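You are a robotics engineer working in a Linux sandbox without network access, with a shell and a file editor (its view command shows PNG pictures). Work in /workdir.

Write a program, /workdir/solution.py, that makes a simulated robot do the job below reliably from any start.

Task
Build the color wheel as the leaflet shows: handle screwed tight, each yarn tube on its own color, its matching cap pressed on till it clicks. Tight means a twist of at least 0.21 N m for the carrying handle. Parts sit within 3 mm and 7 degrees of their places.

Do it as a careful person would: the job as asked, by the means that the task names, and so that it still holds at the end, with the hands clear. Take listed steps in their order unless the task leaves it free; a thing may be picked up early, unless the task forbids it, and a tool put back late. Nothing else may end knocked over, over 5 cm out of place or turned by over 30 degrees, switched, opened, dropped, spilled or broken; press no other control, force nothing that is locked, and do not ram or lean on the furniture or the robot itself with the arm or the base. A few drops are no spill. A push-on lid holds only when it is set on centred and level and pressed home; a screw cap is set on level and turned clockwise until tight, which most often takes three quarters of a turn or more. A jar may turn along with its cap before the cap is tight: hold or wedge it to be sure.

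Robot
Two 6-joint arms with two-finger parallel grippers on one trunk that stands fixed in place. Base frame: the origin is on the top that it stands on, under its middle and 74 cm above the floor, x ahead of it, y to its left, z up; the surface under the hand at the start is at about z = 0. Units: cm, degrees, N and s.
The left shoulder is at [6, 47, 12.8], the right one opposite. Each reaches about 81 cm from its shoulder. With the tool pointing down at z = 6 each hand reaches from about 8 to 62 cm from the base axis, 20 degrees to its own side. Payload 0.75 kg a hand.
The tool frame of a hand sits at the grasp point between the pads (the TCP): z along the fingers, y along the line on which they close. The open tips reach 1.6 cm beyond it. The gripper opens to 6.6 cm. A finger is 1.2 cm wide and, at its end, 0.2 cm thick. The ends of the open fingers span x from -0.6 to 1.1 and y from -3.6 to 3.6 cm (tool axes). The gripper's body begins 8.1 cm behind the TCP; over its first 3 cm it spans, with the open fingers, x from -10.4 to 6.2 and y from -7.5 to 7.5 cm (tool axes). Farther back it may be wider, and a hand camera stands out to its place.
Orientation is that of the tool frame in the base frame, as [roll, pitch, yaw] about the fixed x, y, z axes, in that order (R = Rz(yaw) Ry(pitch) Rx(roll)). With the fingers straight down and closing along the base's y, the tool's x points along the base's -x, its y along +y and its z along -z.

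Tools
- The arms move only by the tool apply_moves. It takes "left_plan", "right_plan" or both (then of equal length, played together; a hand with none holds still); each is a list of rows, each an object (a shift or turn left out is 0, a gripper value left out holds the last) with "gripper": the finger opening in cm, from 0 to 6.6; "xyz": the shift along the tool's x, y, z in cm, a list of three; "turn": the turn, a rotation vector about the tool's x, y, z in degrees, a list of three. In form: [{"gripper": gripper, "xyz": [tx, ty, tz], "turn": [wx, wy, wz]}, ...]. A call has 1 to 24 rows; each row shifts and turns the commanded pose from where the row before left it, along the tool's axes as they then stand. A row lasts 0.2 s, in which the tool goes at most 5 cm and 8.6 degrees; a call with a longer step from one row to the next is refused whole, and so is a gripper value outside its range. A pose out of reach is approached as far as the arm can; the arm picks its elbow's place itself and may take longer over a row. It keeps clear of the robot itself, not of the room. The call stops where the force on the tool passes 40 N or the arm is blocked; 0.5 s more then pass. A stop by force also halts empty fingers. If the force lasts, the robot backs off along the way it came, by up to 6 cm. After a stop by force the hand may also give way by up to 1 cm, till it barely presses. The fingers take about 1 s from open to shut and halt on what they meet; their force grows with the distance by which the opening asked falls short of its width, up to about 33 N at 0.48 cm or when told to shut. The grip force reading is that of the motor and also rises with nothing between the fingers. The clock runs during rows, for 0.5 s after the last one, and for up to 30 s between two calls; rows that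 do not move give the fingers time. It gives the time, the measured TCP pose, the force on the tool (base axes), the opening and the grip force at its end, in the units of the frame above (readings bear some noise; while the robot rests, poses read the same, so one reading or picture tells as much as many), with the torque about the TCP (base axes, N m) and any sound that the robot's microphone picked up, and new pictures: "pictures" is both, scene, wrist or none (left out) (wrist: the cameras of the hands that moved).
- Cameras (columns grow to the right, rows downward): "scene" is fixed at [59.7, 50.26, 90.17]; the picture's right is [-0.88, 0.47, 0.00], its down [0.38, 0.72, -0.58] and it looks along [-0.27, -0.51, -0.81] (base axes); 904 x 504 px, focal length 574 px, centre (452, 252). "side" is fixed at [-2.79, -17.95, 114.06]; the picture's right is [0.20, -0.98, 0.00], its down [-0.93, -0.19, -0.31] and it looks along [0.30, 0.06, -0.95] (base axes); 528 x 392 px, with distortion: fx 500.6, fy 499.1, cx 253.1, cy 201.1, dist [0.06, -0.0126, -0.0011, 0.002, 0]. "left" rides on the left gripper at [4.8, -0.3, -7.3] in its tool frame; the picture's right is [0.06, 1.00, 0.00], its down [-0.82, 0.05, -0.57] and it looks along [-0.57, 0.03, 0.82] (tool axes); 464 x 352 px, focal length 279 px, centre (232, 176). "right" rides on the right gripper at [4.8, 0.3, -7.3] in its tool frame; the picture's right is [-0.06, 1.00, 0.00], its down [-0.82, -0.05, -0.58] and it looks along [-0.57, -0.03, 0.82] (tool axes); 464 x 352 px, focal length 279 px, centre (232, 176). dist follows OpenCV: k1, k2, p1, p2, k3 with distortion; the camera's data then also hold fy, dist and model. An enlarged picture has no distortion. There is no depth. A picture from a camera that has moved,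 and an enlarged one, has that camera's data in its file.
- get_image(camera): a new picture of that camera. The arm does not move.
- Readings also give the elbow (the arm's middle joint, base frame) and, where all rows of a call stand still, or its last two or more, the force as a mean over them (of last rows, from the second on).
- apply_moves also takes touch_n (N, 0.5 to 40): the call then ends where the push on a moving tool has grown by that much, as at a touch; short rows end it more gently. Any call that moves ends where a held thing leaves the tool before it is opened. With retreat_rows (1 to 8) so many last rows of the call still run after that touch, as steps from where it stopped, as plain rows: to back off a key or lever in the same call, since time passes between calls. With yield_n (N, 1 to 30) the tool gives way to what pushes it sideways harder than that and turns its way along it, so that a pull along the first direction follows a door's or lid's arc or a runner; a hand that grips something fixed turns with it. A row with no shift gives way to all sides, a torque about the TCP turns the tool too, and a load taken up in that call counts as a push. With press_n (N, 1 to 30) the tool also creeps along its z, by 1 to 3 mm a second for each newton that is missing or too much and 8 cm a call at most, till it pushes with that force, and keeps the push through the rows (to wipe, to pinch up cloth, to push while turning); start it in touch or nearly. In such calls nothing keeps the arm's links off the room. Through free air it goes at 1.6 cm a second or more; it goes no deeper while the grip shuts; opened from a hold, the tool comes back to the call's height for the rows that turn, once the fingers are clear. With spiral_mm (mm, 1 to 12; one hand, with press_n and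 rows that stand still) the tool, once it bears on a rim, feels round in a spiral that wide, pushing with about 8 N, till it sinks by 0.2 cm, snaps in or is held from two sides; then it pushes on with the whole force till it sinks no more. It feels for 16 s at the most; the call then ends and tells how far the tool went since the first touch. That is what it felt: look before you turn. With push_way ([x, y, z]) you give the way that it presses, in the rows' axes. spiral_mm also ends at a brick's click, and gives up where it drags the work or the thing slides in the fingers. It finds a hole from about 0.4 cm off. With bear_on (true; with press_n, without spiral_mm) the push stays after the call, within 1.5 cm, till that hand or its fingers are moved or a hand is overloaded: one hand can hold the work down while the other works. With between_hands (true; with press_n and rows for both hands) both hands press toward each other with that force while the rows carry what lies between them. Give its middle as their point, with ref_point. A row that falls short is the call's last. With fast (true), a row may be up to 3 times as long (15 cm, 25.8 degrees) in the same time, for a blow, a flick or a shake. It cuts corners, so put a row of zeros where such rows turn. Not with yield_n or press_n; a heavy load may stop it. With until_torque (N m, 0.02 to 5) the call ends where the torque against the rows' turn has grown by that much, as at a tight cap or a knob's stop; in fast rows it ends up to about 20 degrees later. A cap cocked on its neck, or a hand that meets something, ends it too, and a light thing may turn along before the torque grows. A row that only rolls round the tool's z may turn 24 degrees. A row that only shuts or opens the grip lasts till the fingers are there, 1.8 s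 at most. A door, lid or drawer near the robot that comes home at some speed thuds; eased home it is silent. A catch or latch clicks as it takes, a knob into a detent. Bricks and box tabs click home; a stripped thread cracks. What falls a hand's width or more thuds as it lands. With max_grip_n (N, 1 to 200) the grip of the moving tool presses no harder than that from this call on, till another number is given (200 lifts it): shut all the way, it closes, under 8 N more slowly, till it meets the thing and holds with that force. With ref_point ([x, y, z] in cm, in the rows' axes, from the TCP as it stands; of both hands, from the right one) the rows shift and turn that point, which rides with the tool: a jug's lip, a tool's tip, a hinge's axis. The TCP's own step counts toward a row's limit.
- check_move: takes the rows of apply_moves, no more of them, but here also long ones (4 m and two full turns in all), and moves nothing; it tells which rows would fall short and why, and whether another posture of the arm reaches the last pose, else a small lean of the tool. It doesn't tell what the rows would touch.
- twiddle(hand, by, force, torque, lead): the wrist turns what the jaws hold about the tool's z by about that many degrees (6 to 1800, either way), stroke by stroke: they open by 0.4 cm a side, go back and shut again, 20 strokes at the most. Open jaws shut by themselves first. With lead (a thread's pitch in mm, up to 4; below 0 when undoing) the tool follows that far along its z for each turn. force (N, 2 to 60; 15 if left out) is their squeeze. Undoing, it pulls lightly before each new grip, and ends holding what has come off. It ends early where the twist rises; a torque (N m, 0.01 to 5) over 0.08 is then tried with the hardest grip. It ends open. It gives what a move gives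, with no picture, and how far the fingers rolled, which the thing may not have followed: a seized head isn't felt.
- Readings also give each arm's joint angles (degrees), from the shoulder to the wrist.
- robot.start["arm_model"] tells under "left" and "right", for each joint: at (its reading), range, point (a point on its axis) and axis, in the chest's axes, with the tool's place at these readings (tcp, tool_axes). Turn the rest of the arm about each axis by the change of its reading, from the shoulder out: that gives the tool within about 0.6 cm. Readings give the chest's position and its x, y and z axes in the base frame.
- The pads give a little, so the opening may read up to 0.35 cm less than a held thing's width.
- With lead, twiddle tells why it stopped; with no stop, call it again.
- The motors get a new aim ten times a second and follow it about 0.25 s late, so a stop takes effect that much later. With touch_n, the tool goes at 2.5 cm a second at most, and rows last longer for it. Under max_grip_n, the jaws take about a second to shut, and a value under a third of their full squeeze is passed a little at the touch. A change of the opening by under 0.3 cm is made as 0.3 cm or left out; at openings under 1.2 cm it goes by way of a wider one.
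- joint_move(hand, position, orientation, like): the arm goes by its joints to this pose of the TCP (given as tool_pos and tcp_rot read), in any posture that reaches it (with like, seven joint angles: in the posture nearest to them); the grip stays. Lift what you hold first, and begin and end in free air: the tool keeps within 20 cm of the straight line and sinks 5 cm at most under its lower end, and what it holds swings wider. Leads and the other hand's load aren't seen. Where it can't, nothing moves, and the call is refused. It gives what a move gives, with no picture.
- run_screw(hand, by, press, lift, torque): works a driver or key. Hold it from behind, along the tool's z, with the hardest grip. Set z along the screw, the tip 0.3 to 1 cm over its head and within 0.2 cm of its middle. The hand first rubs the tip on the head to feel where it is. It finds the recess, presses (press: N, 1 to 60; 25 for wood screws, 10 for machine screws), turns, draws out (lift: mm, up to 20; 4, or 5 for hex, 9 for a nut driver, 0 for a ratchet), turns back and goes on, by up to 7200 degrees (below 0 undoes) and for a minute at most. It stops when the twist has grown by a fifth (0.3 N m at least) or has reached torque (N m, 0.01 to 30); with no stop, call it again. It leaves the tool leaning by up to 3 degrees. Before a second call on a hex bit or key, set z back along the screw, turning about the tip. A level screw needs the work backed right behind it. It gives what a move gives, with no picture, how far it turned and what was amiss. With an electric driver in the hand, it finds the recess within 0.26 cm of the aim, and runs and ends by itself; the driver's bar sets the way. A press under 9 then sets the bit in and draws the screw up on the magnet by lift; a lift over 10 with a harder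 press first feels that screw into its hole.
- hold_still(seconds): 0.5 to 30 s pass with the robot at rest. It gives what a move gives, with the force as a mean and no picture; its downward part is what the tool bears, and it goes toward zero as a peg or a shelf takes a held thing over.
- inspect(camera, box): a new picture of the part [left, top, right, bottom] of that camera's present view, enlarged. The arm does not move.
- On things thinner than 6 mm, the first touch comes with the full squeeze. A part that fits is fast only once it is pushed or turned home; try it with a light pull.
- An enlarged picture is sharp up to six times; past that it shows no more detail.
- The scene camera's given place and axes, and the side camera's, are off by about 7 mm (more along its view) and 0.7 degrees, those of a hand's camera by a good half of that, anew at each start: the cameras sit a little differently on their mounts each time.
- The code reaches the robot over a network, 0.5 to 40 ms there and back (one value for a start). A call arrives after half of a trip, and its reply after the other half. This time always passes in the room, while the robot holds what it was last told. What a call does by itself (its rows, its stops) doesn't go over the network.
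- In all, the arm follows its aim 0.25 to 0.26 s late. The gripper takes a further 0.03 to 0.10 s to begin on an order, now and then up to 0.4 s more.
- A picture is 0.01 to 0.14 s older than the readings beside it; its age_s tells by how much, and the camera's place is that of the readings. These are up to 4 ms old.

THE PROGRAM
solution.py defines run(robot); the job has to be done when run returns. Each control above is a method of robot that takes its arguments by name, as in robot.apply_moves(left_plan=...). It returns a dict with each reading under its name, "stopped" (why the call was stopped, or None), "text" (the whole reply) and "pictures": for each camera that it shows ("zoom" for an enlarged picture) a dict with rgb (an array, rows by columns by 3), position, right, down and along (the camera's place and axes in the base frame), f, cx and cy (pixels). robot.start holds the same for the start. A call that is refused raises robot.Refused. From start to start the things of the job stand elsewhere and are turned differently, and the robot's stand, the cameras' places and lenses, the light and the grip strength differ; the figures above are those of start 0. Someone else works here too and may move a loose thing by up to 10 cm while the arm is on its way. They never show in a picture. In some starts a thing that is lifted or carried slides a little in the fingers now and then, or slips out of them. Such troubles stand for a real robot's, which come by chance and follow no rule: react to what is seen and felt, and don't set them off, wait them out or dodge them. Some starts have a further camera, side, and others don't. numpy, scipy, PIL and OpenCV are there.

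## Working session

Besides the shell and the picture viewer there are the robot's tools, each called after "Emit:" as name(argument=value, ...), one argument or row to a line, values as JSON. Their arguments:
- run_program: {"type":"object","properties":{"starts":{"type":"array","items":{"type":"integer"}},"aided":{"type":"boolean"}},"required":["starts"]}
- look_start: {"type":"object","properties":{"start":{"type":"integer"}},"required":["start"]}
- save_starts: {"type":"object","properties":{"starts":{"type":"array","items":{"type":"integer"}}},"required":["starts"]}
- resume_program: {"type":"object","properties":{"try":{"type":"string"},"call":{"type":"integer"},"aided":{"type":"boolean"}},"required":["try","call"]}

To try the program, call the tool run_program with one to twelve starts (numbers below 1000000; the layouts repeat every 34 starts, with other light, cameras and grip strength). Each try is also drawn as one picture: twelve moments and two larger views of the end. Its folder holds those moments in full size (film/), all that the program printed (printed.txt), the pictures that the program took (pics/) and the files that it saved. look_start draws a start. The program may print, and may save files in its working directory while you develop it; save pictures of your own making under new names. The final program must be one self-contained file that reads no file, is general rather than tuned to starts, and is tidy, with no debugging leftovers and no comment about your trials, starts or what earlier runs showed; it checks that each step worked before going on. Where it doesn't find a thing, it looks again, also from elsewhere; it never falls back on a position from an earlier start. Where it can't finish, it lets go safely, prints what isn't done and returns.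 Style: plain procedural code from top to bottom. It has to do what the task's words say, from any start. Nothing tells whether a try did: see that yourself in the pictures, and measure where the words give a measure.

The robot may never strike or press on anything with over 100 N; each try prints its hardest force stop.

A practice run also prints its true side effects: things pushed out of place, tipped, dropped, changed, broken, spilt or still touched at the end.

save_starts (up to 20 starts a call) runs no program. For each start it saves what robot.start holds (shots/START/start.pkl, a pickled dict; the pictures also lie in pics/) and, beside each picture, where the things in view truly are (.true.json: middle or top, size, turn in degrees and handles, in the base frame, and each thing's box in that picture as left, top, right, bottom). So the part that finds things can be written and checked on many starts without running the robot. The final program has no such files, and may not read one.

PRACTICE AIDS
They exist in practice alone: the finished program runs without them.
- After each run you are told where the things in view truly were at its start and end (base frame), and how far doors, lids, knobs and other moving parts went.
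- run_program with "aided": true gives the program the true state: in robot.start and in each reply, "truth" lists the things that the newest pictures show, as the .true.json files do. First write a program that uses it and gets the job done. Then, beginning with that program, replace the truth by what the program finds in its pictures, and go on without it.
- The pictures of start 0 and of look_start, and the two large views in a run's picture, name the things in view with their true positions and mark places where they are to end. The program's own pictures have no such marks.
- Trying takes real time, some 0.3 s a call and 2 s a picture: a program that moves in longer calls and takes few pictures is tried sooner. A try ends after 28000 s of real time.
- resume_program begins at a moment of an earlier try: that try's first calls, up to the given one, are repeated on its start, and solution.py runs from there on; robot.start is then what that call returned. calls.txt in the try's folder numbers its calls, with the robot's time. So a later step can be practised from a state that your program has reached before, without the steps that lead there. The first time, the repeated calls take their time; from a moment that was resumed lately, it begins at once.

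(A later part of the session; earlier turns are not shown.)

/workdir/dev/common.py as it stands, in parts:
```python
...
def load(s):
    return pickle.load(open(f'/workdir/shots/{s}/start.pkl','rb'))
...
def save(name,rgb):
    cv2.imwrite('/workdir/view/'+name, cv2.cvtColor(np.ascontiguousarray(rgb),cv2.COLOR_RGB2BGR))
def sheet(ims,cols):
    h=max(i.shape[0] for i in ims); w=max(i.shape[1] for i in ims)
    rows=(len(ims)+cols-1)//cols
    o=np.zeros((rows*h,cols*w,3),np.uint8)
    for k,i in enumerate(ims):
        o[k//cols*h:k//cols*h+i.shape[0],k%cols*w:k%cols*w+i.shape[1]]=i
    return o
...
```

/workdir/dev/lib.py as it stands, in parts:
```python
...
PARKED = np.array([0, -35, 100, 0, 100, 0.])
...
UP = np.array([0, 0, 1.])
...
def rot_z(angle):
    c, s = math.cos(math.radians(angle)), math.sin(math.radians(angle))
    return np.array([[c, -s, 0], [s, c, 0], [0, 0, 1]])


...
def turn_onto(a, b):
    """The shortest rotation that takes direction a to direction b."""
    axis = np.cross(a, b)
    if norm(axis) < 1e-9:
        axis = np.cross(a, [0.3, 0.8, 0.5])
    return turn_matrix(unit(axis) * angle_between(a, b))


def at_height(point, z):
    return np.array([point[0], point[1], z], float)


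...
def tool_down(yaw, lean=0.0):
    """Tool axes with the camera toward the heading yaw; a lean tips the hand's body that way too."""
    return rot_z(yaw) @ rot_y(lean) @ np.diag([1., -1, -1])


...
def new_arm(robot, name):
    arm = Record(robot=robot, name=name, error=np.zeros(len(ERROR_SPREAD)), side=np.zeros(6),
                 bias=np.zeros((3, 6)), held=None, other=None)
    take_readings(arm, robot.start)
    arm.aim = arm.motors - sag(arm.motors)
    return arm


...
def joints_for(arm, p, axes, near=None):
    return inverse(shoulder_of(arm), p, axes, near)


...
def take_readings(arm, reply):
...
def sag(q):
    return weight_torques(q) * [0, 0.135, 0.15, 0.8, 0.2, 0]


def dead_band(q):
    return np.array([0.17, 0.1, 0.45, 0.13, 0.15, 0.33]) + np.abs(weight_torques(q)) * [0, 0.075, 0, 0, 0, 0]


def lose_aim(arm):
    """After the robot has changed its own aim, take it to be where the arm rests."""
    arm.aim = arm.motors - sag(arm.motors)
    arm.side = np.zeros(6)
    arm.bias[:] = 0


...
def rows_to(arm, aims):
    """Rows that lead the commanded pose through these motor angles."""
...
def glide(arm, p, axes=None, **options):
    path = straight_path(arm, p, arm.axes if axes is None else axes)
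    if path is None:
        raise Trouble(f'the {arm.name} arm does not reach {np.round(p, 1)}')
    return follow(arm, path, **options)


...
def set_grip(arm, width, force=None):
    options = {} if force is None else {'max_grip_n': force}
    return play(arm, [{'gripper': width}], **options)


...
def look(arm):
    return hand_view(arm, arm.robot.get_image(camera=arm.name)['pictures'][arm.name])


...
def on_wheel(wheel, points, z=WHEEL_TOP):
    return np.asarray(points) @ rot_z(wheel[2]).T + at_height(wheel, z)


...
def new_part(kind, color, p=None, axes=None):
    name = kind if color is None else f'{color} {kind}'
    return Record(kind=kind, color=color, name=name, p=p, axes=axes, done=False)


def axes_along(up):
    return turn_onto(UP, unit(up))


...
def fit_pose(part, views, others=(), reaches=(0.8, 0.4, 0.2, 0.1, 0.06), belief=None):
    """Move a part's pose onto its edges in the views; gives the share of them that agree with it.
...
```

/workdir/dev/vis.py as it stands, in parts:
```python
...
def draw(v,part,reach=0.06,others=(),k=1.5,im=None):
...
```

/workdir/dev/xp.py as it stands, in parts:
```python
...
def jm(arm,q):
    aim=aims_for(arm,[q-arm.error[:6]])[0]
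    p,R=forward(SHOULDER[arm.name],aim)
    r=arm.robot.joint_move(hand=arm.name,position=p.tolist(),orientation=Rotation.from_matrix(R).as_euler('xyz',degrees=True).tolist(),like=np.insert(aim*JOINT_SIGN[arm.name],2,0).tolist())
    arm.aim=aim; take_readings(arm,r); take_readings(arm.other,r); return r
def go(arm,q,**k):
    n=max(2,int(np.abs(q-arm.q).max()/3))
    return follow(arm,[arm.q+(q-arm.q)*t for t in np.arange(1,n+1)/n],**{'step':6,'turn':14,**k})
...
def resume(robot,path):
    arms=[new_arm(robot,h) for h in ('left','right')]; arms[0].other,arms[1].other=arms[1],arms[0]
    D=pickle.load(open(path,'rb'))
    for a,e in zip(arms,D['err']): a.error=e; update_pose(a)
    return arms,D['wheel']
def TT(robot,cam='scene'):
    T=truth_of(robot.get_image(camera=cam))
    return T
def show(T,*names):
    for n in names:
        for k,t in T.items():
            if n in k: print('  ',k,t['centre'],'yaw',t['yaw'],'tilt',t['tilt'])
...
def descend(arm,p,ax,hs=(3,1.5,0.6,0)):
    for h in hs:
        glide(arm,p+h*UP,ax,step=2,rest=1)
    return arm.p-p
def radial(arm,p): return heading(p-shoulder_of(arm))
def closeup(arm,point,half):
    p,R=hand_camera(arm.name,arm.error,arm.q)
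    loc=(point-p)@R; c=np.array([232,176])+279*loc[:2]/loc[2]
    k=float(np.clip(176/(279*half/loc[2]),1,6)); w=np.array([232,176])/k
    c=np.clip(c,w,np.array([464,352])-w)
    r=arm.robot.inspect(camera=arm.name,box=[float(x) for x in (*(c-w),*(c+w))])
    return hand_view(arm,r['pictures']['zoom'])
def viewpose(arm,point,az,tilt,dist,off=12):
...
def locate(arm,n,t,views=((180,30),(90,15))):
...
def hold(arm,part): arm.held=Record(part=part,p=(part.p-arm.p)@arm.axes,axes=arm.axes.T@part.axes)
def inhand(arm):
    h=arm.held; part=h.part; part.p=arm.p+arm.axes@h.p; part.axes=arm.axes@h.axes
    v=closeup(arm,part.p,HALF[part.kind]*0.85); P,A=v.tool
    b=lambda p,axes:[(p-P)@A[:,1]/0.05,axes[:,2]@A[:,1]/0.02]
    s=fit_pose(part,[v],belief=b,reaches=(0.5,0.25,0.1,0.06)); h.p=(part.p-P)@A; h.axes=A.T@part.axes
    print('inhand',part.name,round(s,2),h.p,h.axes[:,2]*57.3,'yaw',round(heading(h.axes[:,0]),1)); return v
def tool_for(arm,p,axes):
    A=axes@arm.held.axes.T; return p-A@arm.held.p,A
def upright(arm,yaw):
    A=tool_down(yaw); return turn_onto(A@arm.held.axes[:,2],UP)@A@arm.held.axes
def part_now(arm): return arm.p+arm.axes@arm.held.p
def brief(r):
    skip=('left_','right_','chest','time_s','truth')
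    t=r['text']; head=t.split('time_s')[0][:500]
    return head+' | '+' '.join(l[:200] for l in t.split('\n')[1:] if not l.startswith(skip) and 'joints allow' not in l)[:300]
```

View /workdir/view/a.png

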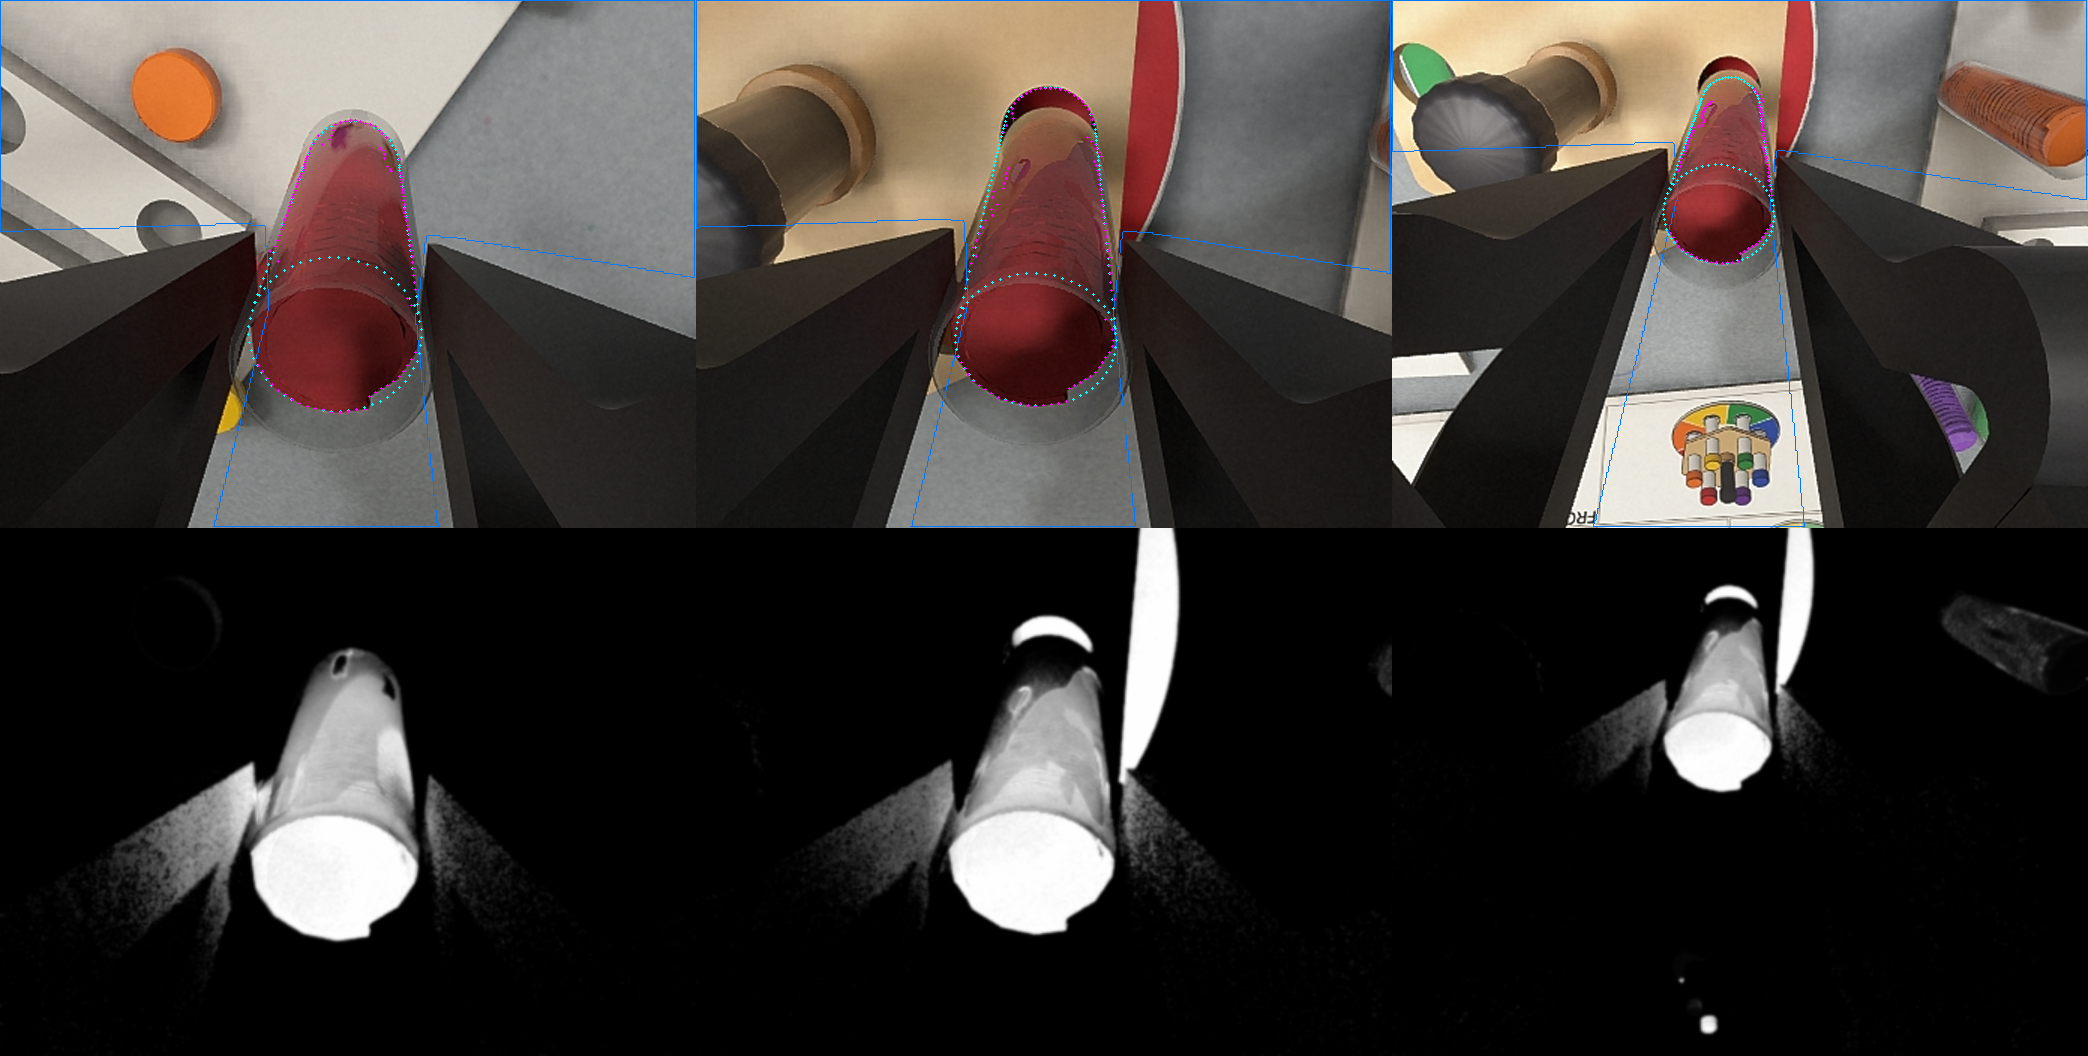

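```bash
cd /workdir; cat >> dev/xp.py <<'EOF'
def anchored(v,pl,others):
    q=Record(**vars(pl))
    s=fit_pose(q,[v],others=others,reaches=(0.5,0.25,0.1,0.06),belief=lambda p,a:[*((p-pl.p)/0.3),a[0,2]/0.004,a[1,2]/0.004])
    M=pl.axes@q.axes.T; v.place=pl.p+M@(v.place-q.p); v.axes=M@v.axes; v.tool=(pl.p+M@(v.tool[0]-q.p),M@v.tool[1]); return s,q.p-pl.p
def gauge(sup,qs,part,pl,others,half=9,keep=None):
    vs=[]
    for q in sorted(qs,key=lambda q:np.abs(q-sup.q).max()):
        if np.abs(q-sup.q).max()>3: go(sup,q,rest=1)
        v=closeup(sup,(part.p+pl.p)/2,half); s,d=anchored(v,pl,others+[part]); vs.append(v)
    t=Record(**vars(part)); s2=fit_pose(t,vs,others=others,reaches=(0.6,0.3,0.15,0.08))
    if keep is not None: keep.append((vs,t,pl,others))
    return t,s,s2
EOF
cat > solution.py <<'EOF'
import sys; sys.path.insert(0,'/workdir/dev')
from xp import *
def run(robot):
    arms,wheel=resume(robot,'/workdir/runs/009_start6/cal.pkl'); L,R=arms
    T=pickle.load(open('/workdir/runs/009_start6/cal.pkl','rb'))['T']
    W=at_height(wheel,0); set_grip(R,6.6); lose_aim(R); glide(R,W+22*UP); jm(R,PARKED); jm(L,PARKED)
    t=locate(L,'red yarn tube',T['red yarn tube'])
    ax=tool_down(radial(L,t.p)+180+30,20); g=t.p+4.3*UP
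    go(L,joints_for(L,g+8*UP,ax),grip=4.0); descend(L,g,ax,(3,0)); set_grip(L,0,25); hold(L,t); print('w',L.width)
    glide(L,g+12*UP,ax,rest=1); V=[inhand(L)]; K=[]
    hole=on_wheel(wheel,[6.2,0,0]); yaw=radial(L,hole)+180+30
    def up():
        A=tool_down(yaw,20); return turn_onto(A@L.held.axes[:,2],UP)@A@L.held.axes
    p,ax=tool_for(L,hole+4.75*UP,up()); glide(L,p+12*UP+[0,5,0],ax); glide(L,p+6.5*UP,ax,rest=1); V.append(look(L))
    pl=new_part('plate',None,W+6.2*UP,rot_z(wheel[2])); hd=new_part('handle',None,W+10.5*UP,np.eye(3))
    qs=[viewpose(R,hole+6*UP,az,60,30) for az in (-125,-55)]; print(qs)
    def g():
        t.p=part_now(L); t.axes=L.axes@L.held.axes; m,s,s2=gauge(R,qs,t,pl,[hd],keep=K)
        b=m.p-4.75*m.axes[:,2]-hole; own=t.p-4.75*t.axes[:,2]-hole
        pickle.dump((V,K),open('views.pkl','wb'))
        return b,own,f'bottom {b} tilt {m.axes[:2,2]*57.3} own {own} {t.axes[:2,2]*57.3} s {s:.2f} {s2:.2f}'
    corr=np.zeros(3)
    for off in ([0,0,0],[0,0,0],[0.12,0,0],[0,0.12,0],[-0.2,0,0],[0,-0.2,0]):
        o=np.array(off)+corr; glide(L,p+o+6.3*UP,ax); descend(L,p+o+5.1*UP,ax,(0.5,0)); b,own,txt=g(); corr=own-b; print(off,txt)
        r=glide(L,p+o+4.1*UP,ax,step=0.5,rest=2); print('   ->',part_now(L)-hole-4.75*UP,L.force,brief(r))
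EOF
```

```text
(no output)
```

Emit:
resume_program(
  try="014_start6",
  call=237,
  aided=true,
)

```text
start 6: the program ran to its end; ended at 328 s after 60 calls; force stops 0; side effects: wheel tube red is still touched; wheel tube red does not stay where it was left; picture: runs/016_start6/film.png
truly, at the start (base frame, cm): color wheel base middle [24.8, -6.1, 4.3], turned -6.0 degrees; long spacer middle [21.8, -25.6, 2.9], turned -21.0 degrees; tube guide plate middle [27.1, -42.5, 2.4], turned -66.0 degrees; red yarn tube middle [27.6, 35.8, 5.6], turned 62.0 degrees; orange yarn tube middle [27.0, 11.9, 5.6], turned -115.0 degrees; yellow yarn tube middle [46.3, 30.2, 5.6], turned 84.0 degrees; green yarn tube middle [51.9, 19.7, 1.2], turned -88.0 degrees; blue yarn tube middle [21.5, 14.4, 5.6], turned -60.0 degrees; purple yarn tube middle [44.6, 11.9, 5.6], turned 153.0 degrees; carrying handle middle [31.2, -25.5, 2.3], turned -128.0 degrees; red tube cap middle [36.4, 37.7, 1.6], turned -23.0 degrees; orange tube cap middle [32.2, 30.3, 1.6], turned 86.0 degrees; yellow tube cap middle [44.0, 38.2, 1.6], turned -88.0 degrees; green tube cap middle [20.3, 38.7, 1.3], turned -142.0 degrees; blue tube cap middle [37.0, 10.4, 1.3], turned -110.0 degrees; purple tube cap middle [23.6, 30.2, 1.6], turned -101.0 degrees
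truly, at the end (base frame, cm): color wheel base middle [24.8, -6.1, 4.3], turned -6.0 degrees; long spacer middle [24.8, -6.0, 3.1], turned -7.0 degrees; tube guide plate middle [24.7, -6.1, 6.2], turned -66.0 degrees; red yarn tube middle [25.4, -0.1, 10.4], turned 19.0 degrees; orange yarn tube middle [27.0, 11.9, 5.6], turned -115.0 degrees; yellow yarn tube middle [46.3, 30.2, 5.6], turned 84.0 degrees; green yarn tube middle [51.9, 19.7, 1.2], turned -88.0 degrees; blue yarn tube middle [21.5, 14.4, 5.6], turned -60.0 degrees; purple yarn tube middle [44.6, 11.9, 5.6], turned 153.0 degrees; carrying handle middle [24.8, -6.1, 10.5], turned -64.0 degrees; red tube cap middle [36.4, 37.7, 1.6], turned -23.0 degrees; orange tube cap middle [32.2, 30.3, 1.6], turned 86.0 degrees; yellow tube cap middle [44.0, 38.2, 1.6], turned -88.0 degrees; green tube cap middle [20.3, 38.7, 1.3], turned -142.0 degrees; blue tube cap middle [37.0, 10.4, 1.3], turned -110.0 degrees; purple tube cap middle [23.6, 30.2, 1.6], turned -101.0 degrees
located red yarn tube 0.93 [27.97 35.53  5.5 ] [-0.  0.  1.]
w 2.35
inhand red tube 0.96 [ 1.5  -0.05  3.93] [-18.57   0.43 -54.21] yaw 100.7
[array([ 69.86, -29.42, 136.86,   9.09,  29.06,  40.74]), array([ 30.71,  27.82,  69.24,  39.86, 102.02, -60.39])]
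[0, 0, 0] bottom [0.01 0.07 4.99] tilt [ 0.72 -0.77] own [-0.03 -0.1   5.08] [0.   0.07] s 0.85 0.86
   -> [-0.06 -0.05  4.09] [-0.01 -1.18  2.86]  | 
[0, 0, 0] bottom [ 0.11 -0.08  5.  ] tilt [ 0.08 -1.  ] own [ 0.01 -0.23  5.21] [-0.18 -0.03] s 0.86 0.90
   -> [-0.18 -0.07  3.98] [-0.57  1.14  1.46]  | 
[0.12, 0, 0] bottom [ 0.27 -0.05  5.06] tilt [ 0.22 -0.67] own [ 0.18 -0.21  5.3 ] [-0.11  0.27] s 0.86 0.86
   -> [ 0.06 -0.31  4.83] [ 1.12 -3.04 11.06]  | 
[0, 0.12, 0] bottom [-0.16  0.22  5.21] tilt [ 0.88 -1.4 ] own [-0.17  0.01  5.39] [-0.04 -0.01] s 0.87 0.88
   -> [-0.11 -0.07  4.21] [ 0.07 -1.32  2.68]  | 
[-0.2, 0, 0] bottom [-0.14 -0.1   4.87] tilt [ 0.38 -0.84] own [-0.26 -0.17  5.04] [ 0.07 -0.2 ] s 0.83 0.90
   -> [-0.15 -0.1   4.38] [ 0.33 -1.07  2.64]  | 
[0, -0.2, 0] bottom [-0.16 -0.18  4.98] tilt [ 0.39 -0.55] own [-0.27 -0.29  5.19] [0.02 0.07] s 0.90 0.90
   -> [-0.11 -0.38  4.9 ] [-0.65  1.28  8.57]  |
```

```bash
cd /workdir/dev; cat > v4.py <<'EOF'
from vis import *
V,K=pickle.load(open('../runs/016_start6/views.pkl','rb')); ims=[]
for v in V:
    P,A=v.tool; t=new_part('tube','red',P+A@[1.5,-0.05,3.93],axes_along(A@[-18.57,0.43,-54.21])); ims.append(draw(v,t,0.15))
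vs,t,pl,o=K[0]
for v in vs: ims.append(draw(v,pl,0.06,o+[t],im=draw(v,t,0.08,o)))
cm.save('a.png',cm.sheet(ims,2))
EOF
python v4.py; tail -8 ../runs/016_start6/calls.txt
```

```text
290 320.6 s apply_moves
291 321.6 s apply_moves
292 322.7 s apply_moves
293 323.7 s apply_moves
294 323.7 s inspect
295 326.0 s apply_moves
296 326.1 s inspect
297 327.7 s apply_moves
```

View /workdir/view/a.png

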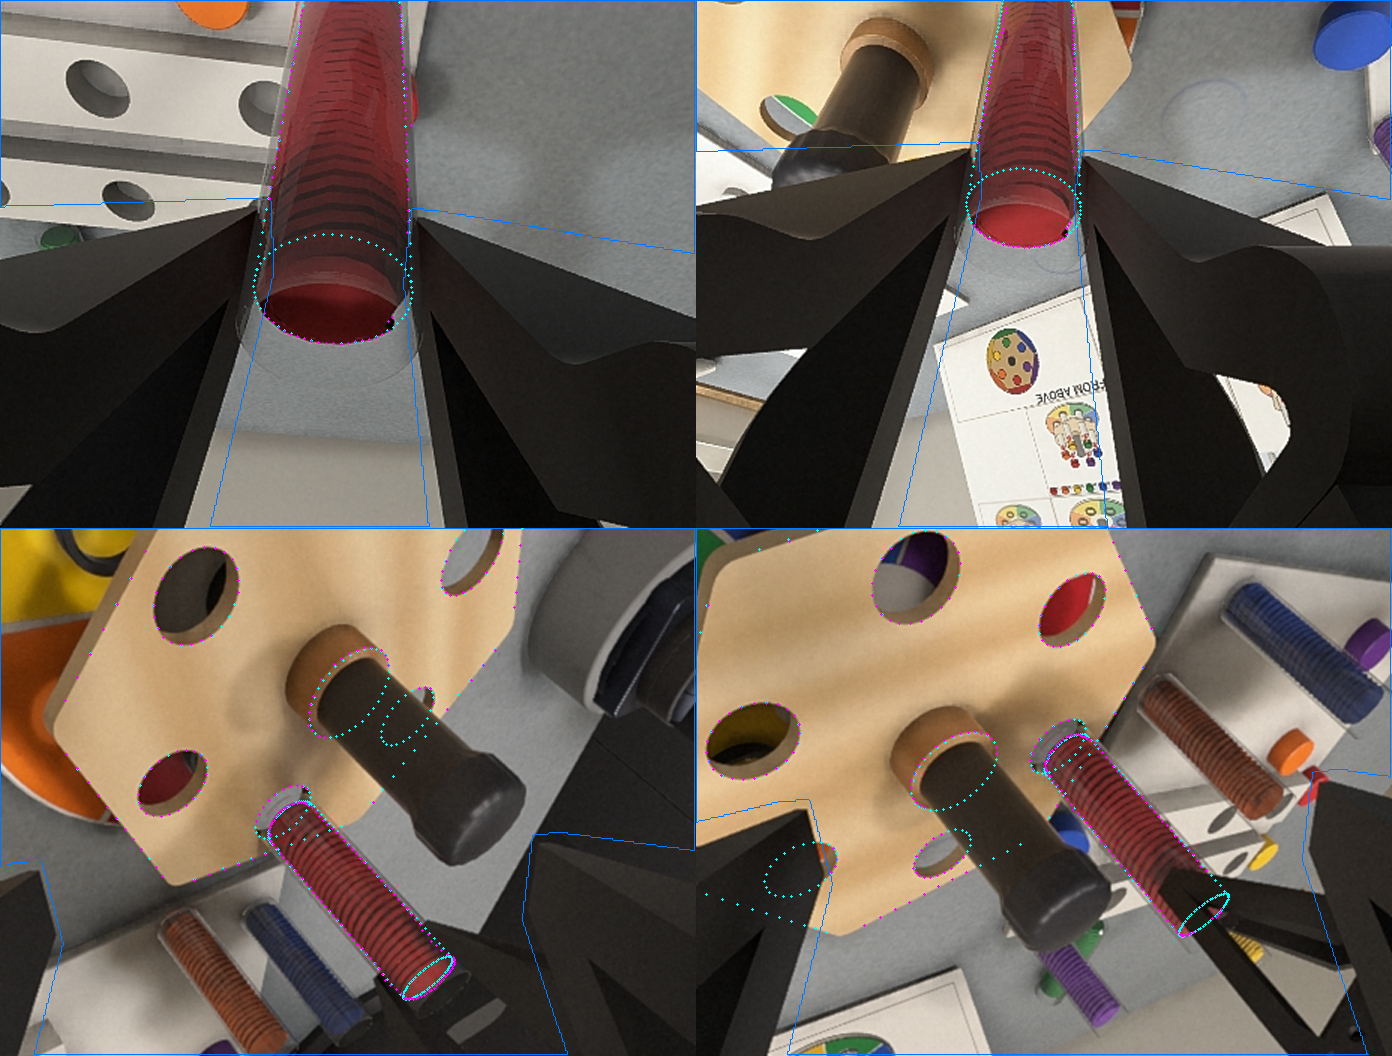

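```bash
cd /workdir; cat > solution.py <<'EOF'
import sys; sys.path.insert(0,'/workdir/dev')
from xp import *
def run(robot):
    arms,wheel=resume(robot,'/workdir/runs/009_start6/cal.pkl'); L,R=arms
    T=pickle.load(open('/workdir/runs/009_start6/cal.pkl','rb'))['T']
    W=at_height(wheel,0); jm(L,joints_for(L,L.p+UP,L.axes,L.q)); jm(R,R.q)
    t=new_part('tube','red'); L.held=Record(part=t,p=np.array([1.5,-0.05,3.93]),axes=axes_along(np.array([-18.57,0.43,-54.21])))
    hole=on_wheel(wheel,[6.2,0,0]); ax=L.axes; K=[]
    pl=new_part('plate',None,W+6.2*UP,rot_z(wheel[2])); hd=new_part('handle',None,W+10.5*UP,np.eye(3))
    qs=[viewpose(R,hole+6*UP,az,60,30) for az in (-125,-55)]
    t.p=part_now(L); t.axes=L.axes@L.held.axes; m,s,s2=gauge(R,qs,t,pl,[hd]); hold(L,m)
    p,ax=tool_for(L,hole+4.75*UP,turn_onto(m.axes[:,2],UP)@m.axes)
    for z in (5.7,5.2,4,2,1,0.6,0.3,0,-0.3):
        r=glide(L,p+z*UP,ax,step=1,rest=2); print(z,part_now(L)-hole,L.force,brief(r))
    set_grip(L,3.6); glide(L,p+6*UP,ax,rest=1); show(TT(robot),'red yarn','plate')
    t.p=hole+4.75*UP; t.axes=np.eye(3); t,s,s2=gauge(R,qs,t,pl,[hd]); print('tube',t.p-hole,t.axes[:2,2]*57.3,s,s2)
    go(L,joints_for(L,np.array([30,25,22.]),tool_down(180-50)))
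    c=locate(L,'red tube cap',T['red tube cap']); ax=tool_down(0); g=c.p+1.1*UP
    go(L,joints_for(L,g+12*UP,ax),grip=4.4); descend(L,g,ax,(4,0)); set_grip(L,0,20); hold(L,c); print('w',L.width)
    glide(L,g+15*UP,ax,rest=1); inhand(L)
    top=t.p+4.75*t.axes[:,2]; A=upright(L,-20)
    p,ax=tool_for(L,top+0.8*UP,A); glide(L,p+5*UP,ax,step=4); descend(L,p+0.8*UP,ax,(1,0)); inhand(L)
    c.p=part_now(L); c.axes=L.axes@L.held.axes; m,s,s2=gauge(R,qs,c,pl,[hd,t],keep=K); print('cap',m.p-top,m.axes[:2,2]*57.3,'own',c.p-top,s,s2)
    pickle.dump(dict(K=K,held=L.held,t=t,corr=m.p-c.p,qs=qs),open('views.pkl','wb')); print('calls so far',robot.hold_still(seconds=0.5)['time_s'])
    p=p-(m.p-c.p)
    for z in (0.4,0.1,-0.2,-0.5,-0.8,-1.1,-1.4,-1.7,-2,-2.3,-2.6):
        r=glide(L,p+z*UP,ax,step=1,rest=2); tt=TT(robot); print(z,part_now(L)-top,L.force,L.width,tt.get('red tube cap',{}).get('centre'),brief(r))
        if L.force[2]>28: break
    set_grip(L,4.2); glide(L,p+4*UP,ax,rest=1); show(TT(robot),'red'); closeup(R,top,3)
EOF
```

```text
(no output)
```

Emit:
resume_program(
  try="016_start6",
  call=296,
  aided=true,
)

```text
start 6: the program ran to its end; ended at 391 s after 65 calls; force stops 0; side effects: none; picture: runs/017_start6/film.png
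truly, at the start (base frame, cm): color wheel base middle [24.8, -6.1, 4.3], turned -6.0 degrees; long spacer middle [21.8, -25.6, 2.9], turned -21.0 degrees; tube guide plate middle [27.1, -42.5, 2.4], turned -66.0 degrees; red yarn tube middle [27.6, 35.8, 5.6], turned 62.0 degrees; orange yarn tube middle [27.0, 11.9, 5.6], turned -115.0 degrees; yellow yarn tube middle [46.3, 30.2, 5.6], turned 84.0 degrees; green yarn tube middle [51.9, 19.7, 1.2], turned -88.0 degrees; blue yarn tube middle [21.5, 14.4, 5.6], turned -60.0 degrees; purple yarn tube middle [44.6, 11.9, 5.6], turned 153.0 degrees; carrying handle middle [31.2, -25.5, 2.3], turned -128.0 degrees; red tube cap middle [36.4, 37.7, 1.6], turned -23.0 degrees; orange tube cap middle [32.2, 30.3, 1.6], turned 86.0 degrees; yellow tube cap middle [44.0, 38.2, 1.6], turned -88.0 degrees; green tube cap middle [20.3, 38.7, 1.3], turned -142.0 degrees; blue tube cap middle [37.0, 10.4, 1.3], turned -110.0 degrees; purple tube cap middle [23.6, 30.2, 1.6], turned -101.0 degrees
truly, at the end (base frame, cm): color wheel base middle [24.8, -6.1, 4.3], turned -6.0 degrees; tube guide plate middle [24.7, -6.1, 6.2], turned -66.0 degrees; red yarn tube middle [25.4, 0.1, 5.8], turned 25.0 degrees; orange yarn tube middle [27.0, 11.9, 5.6], turned -115.0 degrees; yellow yarn tube middle [46.3, 30.2, 5.6], turned 84.0 degrees; green yarn tube middle [51.9, 19.7, 1.2], turned -88.0 degrees; blue yarn tube middle [21.5, 14.4, 5.6], turned -60.0 degrees; purple yarn tube middle [44.6, 11.9, 5.6], turned 153.0 degrees; carrying handle middle [24.8, -6.1, 10.5], turned -64.0 degrees; red tube cap middle [25.4, 0.1, 10.0], turned -37.0 degrees; orange tube cap middle [32.2, 30.3, 1.6], turned 86.0 degrees; yellow tube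 cap middle [44.0, 38.2, 1.6], turned -88.0 degrees; green tube cap middle [20.3, 38.7, 1.3], turned -142.0 degrees; blue tube cap middle [37.0, 10.4, 1.3], turned -110.0 degrees; purple tube cap middle [23.6, 30.2, 1.6], turned -101.0 degrees; sample tube board middle [33.3, 25.0, 1.3], turned -90.0 degrees
5.7 [-0.18 -0.05 10.32] [ 2.89 -9.35  0.6 ]  | 
5.2 [-0.1  -0.06  9.91] [ 0.13 -0.75  2.17]  | 
4 [0.17 0.07 8.66] [-0.6  -0.47  2.69]  | 
2 [0.09 0.08 6.77] [ 0.23 -1.09  1.92]  | 
1 [0.06 0.06 5.86] [0.65 0.07 2.63]  | 
0.6 [0.07 0.04 5.41] [ 0.42 -0.1   2.91]  | 
0.3 [0.07 0.03 5.04] [0.91 0.54 3.93]  | 
0 [0.05 0.05 4.76] [0.74 0.27 2.68]  | 
-0.3 [0.09 0.01 4.73] [0.52 0.27 7.39]  | 
   red yarn tube [25.4, 0.0, 5.8] yaw 21.0 tilt 0
   tube guide plate [24.7, -6.1, 6.2] yaw -66.0 tilt 0
tube [-0.03 -0.01  4.75] [-0.06 -0.94] 0.900709219858156 0.49206349206349204
located red tube cap 0.92 [36.83 37.3   1.49] [-0.01  0.    1.  ]
w 2.99
inhand red cap 1.0 [-0.02 -0.04  1.15] [  0.11  -0.04 -57.3 ] yaw -21.0
inhand red cap 0.9 [-0.01 -0.04  1.15] [  0.01  -0.   -57.3 ] yaw -20.7
cap [-0.05 -0.06  1.53] [-2.29 -1.16] own [-0.14 -0.1   1.33] 0.8579881656804734 0.5306122448979592
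calls so far 373.2
0.4 [-0.12 -0.04  0.94] [ 4.04 -9.37  0.22] 2.99 [25.4, 0.0, 11.6]  | 
0.1 [-0.1  -0.15  0.8 ] [ 3.36 -9.91  0.82] 2.99 [25.4, -0.1, 11.5]  | 
-0.2 [-0.11 -0.11  0.45] [ 0.82 -1.46  5.01] 2.99 [25.4, -0.1, 11.1]  | 
-0.5 [-0.19 -0.02 -0.07] [ 0.22 -0.96  2.42] 2.99 [25.3, 0.0, 10.6]  | 
-0.8 [-0.09  0.05 -0.11] [ 3.74 -9.99  0.22] 2.99 [25.4, 0.1, 10.6]  | 
-1.1 [-0.04 -0.02 -0.54] [-0.1   0.69  2.  ] 2.99 [25.4, 0.0, 10.1]  | 
-1.4 [-0.03 -0.08 -0.54] [ 3.86 -9.21  2.61] 2.99 [25.4, -0.1, 10.1]  | 
-1.7 [-0.02 -0.05 -0.71] [ 2.1  -3.84 11.01] 2.99 [25.5, 0.0, 10.0]  | heard: snap
-2 [ 0.03 -0.05 -0.72] [-0.2   1.11 11.55] 2.99 [25.5, -0.1, 10.0]  | 
-2.3 [ 0.09 -0.15 -1.01] [-0.4   5.47 15.5 ] 2.96 [25.5, -0.1, 10.0]  | 
-2.6 [ 0.12 -0.14 -1.13] [ 1.18  1.77 19.36] 2.93 [25.5, -0.1, 10.0]  | 
   red yarn tube [25.4, 0.1, 5.8] yaw 25.0 tilt 0
   red tube cap [25.4, 0.1, 10.0] yaw -37.0 tilt 0
```

```bash
cd /workdir; head -14 runs/017_start6/printed.txt | cut -c1-260; grep -n hold_still runs/017_start6/calls.txt; ls runs/017_start6/pics | tail -4
```

```text
5.7 [-0.18 -0.05 10.32] [ 2.89 -9.35  0.6 ]  | 
5.2 [-0.1  -0.06  9.91] [ 0.13 -0.75  2.17]  | 
4 [0.17 0.07 8.66] [-0.6  -0.47  2.69]  | 
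2 [0.09 0.08 6.77] [ 0.23 -1.09  1.92]  | 
1 [0.06 0.06 5.86] [0.65 0.07 2.63]  | 
0.6 [0.07 0.04 5.41] [ 0.42 -0.1   2.91]  | 
0.3 [0.07 0.03 5.04] [0.91 0.54 3.93]  | 
0 [0.05 0.05 4.76] [0.74 0.27 2.68]  | 
-0.3 [0.09 0.01 4.73] [0.52 0.27 7.39]  | 
   red yarn tube [25.4, 0.0, 5.8] yaw 21.0 tilt 0
   tube guide plate [24.7, -6.1, 6.2] yaw -66.0 tilt 0
tube [-0.03 -0.01  4.75] [-0.06 -0.94] 0.900709219858156 0.49206349206349204
located red tube cap 0.92 [36.83 37.3   1.49] [-0.01  0.    1.  ]
w 2.99
335:335 373.2 s hold_still
405_scene.json
405_scene.png
406_zoom.json
406_zoom.png
```

```bash
cd /workdir; cat > solution.py <<'EOF'
import sys; sys.path.insert(0,'/workdir/dev')
from xp import *
def run(robot):
    arms=[new_arm(robot,h) for h in ('left','right')]; arms[0].other,arms[1].other=arms[1],arms[0]
    for a,p,y in zip(arms,([30,10,24.],[36,-20,24.]),(170,100)): jm(a,joints_for(a,np.array(p),tool_down(y,10)))
    log=[]
    def step(d,n=1,rest=0):
        plans={}
        for a in arms:
            aims=[a.aim+d*(k+1)/n for k in range(n)]; plans[a.name+'_plan']=rows_to(a,aims)+[{}]*rest; a.aim=aims[-1]
        r=robot.apply_moves(**plans)
        for a in arms: take_readings(a,r)
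        log.append((d,n,rest,[(a.aim.copy(),a.motors.copy()) for a in arms]))
    u=np.array([1,1,-1,1,1,1.])
    for sgn in (1,-1):
        step(sgn*u*3,2)
        for size,cnt in ((0.1,8),(0.25,6),(0.5,4),(1,2)):
            for k in range(cnt): step(sgn*u*size)
        step(0*u); step(0*u,1,4)
        for k in range(12): step(-sgn*u*0.25)
        for k in range(3): step(-sgn*u*2,1,1)
        for k in range(2): step(sgn*u*2,4,1)
    pickle.dump(log,open('log.pkl','wb'))
EOF
```

```text
(no output)
```

Emit:
run_program(
  starts=[6,40],
)

```text
start 6: the program crashed; ended at 0 s after 1 calls; force stops 0; side effects: none; picture: runs/018_start6/film.png
truly, at the start (base frame, cm): color wheel base middle [24.8, -6.1, 4.3], turned -6.0 degrees; long spacer middle [21.8, -25.6, 2.9], turned -21.0 degrees; tube guide plate middle [27.1, -42.5, 2.4], turned -66.0 degrees; red yarn tube middle [27.6, 35.8, 5.6], turned 62.0 degrees; orange yarn tube middle [27.0, 11.9, 5.6], turned -115.0 degrees; yellow yarn tube middle [46.3, 30.2, 5.6], turned 84.0 degrees; green yarn tube middle [51.9, 19.7, 1.2], turned -88.0 degrees; blue yarn tube middle [21.5, 14.4, 5.6], turned -60.0 degrees; purple yarn tube middle [44.6, 11.9, 5.6], turned 153.0 degrees; carrying handle middle [31.2, -25.5, 2.3], turned -128.0 degrees; red tube cap middle [36.4, 37.7, 1.6], turned -23.0 degrees; orange tube cap middle [32.2, 30.3, 1.6], turned 86.0 degrees; yellow tube cap middle [44.0, 38.2, 1.6], turned -88.0 degrees; green tube cap middle [20.3, 38.7, 1.3], turned -142.0 degrees; blue tube cap middle [37.0, 10.4, 1.3], turned -110.0 degrees; purple tube cap middle [23.6, 30.2, 1.6], turned -101.0 degrees
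truly, at the end (base frame, cm): color wheel base middle [24.8, -6.1, 4.3], turned -6.0 degrees; long spacer middle [21.8, -25.6, 2.9], turned -21.0 degrees; tube guide plate middle [27.1, -42.5, 2.4], turned -66.0 degrees; red yarn tube middle [27.6, 35.8, 5.6], turned 62.0 degrees; orange yarn tube middle [27.0, 11.9, 5.6], turned -115.0 degrees; yellow yarn tube middle [46.3, 30.2, 5.6], turned 84.0 degrees; green yarn tube middle [51.9, 19.7, 1.2], turned -88.0 degrees; blue yarn tube middle [21.5, 14.4, 5.6], turned -60.0 degrees; purple yarn tube middle [44.6, 11.9, 5.6], turned 153.0 degrees; carrying handle middle [31.2, -25.5, 2.3], turned -128.0 degrees; red tube cap middle [36.4, 37.7, 1.6], turned -23.0 degrees; orange tube cap middle [32.2, 30.3, 1.6], turned 86.0 degrees; yellow tube cap middle [44.0, 38.2, 1.6], turned -88.0 degrees; green tube cap middle [20.3, 38.7, 1.3], turned -142.0 degrees; blue tube cap middle [37.0, 10.4, 1.3], turned -110.0 degrees; purple tube cap middle [23.6, 30.2, 1.6], turned -101.0 degrees
Traceback (most recent call last):
  File "solution.py", line 5, in run
    for a,p,y in zip(arms,([30,10,24.],[36,-20,24.]),(170,100)): jm(a,joints_for(a,np.array(p),tool_down(y,10)))
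                                                                 ~~^^^^^^^^^^^^^^^^^^^^^^^^^^^^^^^^^^^^^^^^^^^^^
  File "/workdir/dev/xp.py", line 17, in jm
    r=arm.robot.joint_move(hand=arm.name,position=p.tolist(),orientation=Rotation.from_matrix(R).as_euler('xyz',degrees=True).tolist(),like=np.insert(aim*JOINT_SIGN[arm.name],2,0).tolist())
Refused: it found no way there; nothing moved

start 40: the program ran to its end; ended at 68 s after 82 calls; force stops 0; side effects: none; picture: runs/018_start40/film.png
truly, at the start (base frame, cm): color wheel base middle [24.8, -6.1, 4.3], turned -6.0 degrees; long spacer middle [21.8, -25.6, 2.9], turned -21.0 degrees; tube guide plate middle [27.1, -42.5, 2.4], turned -66.0 degrees; red yarn tube middle [27.6, 35.8, 5.6], turned 62.0 degrees; orange yarn tube middle [27.0, 11.9, 5.6], turned -115.0 degrees; yellow yarn tube middle [46.3, 30.2, 5.6], turned 83.0 degrees; green yarn tube middle [51.9, 19.7, 1.2], turned -88.0 degrees; blue yarn tube middle [21.5, 14.4, 5.6], turned -60.0 degrees; purple yarn tube middle [44.6, 11.9, 5.6], turned 153.0 degrees; carrying handle middle [31.2, -25.5, 2.3], turned -128.0 degrees; red tube cap middle [36.4, 37.7, 1.6], turned -23.0 degrees; orange tube cap middle [32.2, 30.3, 1.6], turned 86.0 degrees; yellow tube cap middle [44.0, 38.2, 1.6], turned -88.0 degrees; green tube cap middle [20.3, 38.7, 1.3], turned -142.0 degrees; blue tube cap middle [37.0, 10.3, 1.3], turned -110.0 degrees; purple tube cap middle [23.6, 30.2, 1.6], turned -101.0 degrees
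truly, at the end (base frame, cm): color wheel base middle [24.8, -6.1, 4.3], turned -6.0 degrees; long spacer middle [21.8, -25.6, 2.9], turned -21.0 degrees; tube guide plate middle [27.1, -42.5, 2.4], turned -66.0 degrees; red yarn tube middle [27.6, 35.8, 5.6], turned 62.0 degrees; orange yarn tube middle [27.0, 11.9, 5.6], turned -115.0 degrees; yellow yarn tube middle [46.3, 30.2, 5.6], turned 83.0 degrees; green yarn tube middle [51.9, 19.7, 1.2], turned -88.0 degrees; blue yarn tube middle [21.5, 14.4, 5.6], turned -60.0 degrees; purple yarn tube middle [44.6, 11.9, 5.6], turned 153.0 degrees; carrying handle middle [31.2, -25.5, 2.3], turned -128.0 degrees; red tube cap middle [36.4, 37.7, 1.6], turned -23.0 degrees; orange tube cap middle [32.2, 30.3, 1.6], turned 86.0 degrees; yellow tube cap middle [44.0, 38.2, 1.6], turned -88.0 degrees; green tube cap middle [20.3, 38.7, 1.3], turned -142.0 degrees; blue tube cap middle [37.0, 10.3, 1.3], turned -110.0 degrees; purple tube cap middle [23.6, 30.2, 1.6], turned -101.0 degrees
```

```bash
cd /workdir/dev; cat > j1.py <<'EOF'
from vis import *
import glob
for f in sorted(glob.glob('../runs/018*/log.pkl'))[1:]:
    log=pickle.load(open(f,'rb')); print(f)
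    for d,n,rest,x in log[:46]:
        print(f'{d[0]:5.2f} {n} {rest}',*[' '.join(f'{v:5.2f}' for v in (m-a-sag(m))*[1,1,-1,1,1,1])+' |' for a,m in x])
    print(x[0][1],x[1][1],dead_band(x[0][1]),dead_band(x[1][1]))
EOF
python j1.py
```

```text
(no output)
```

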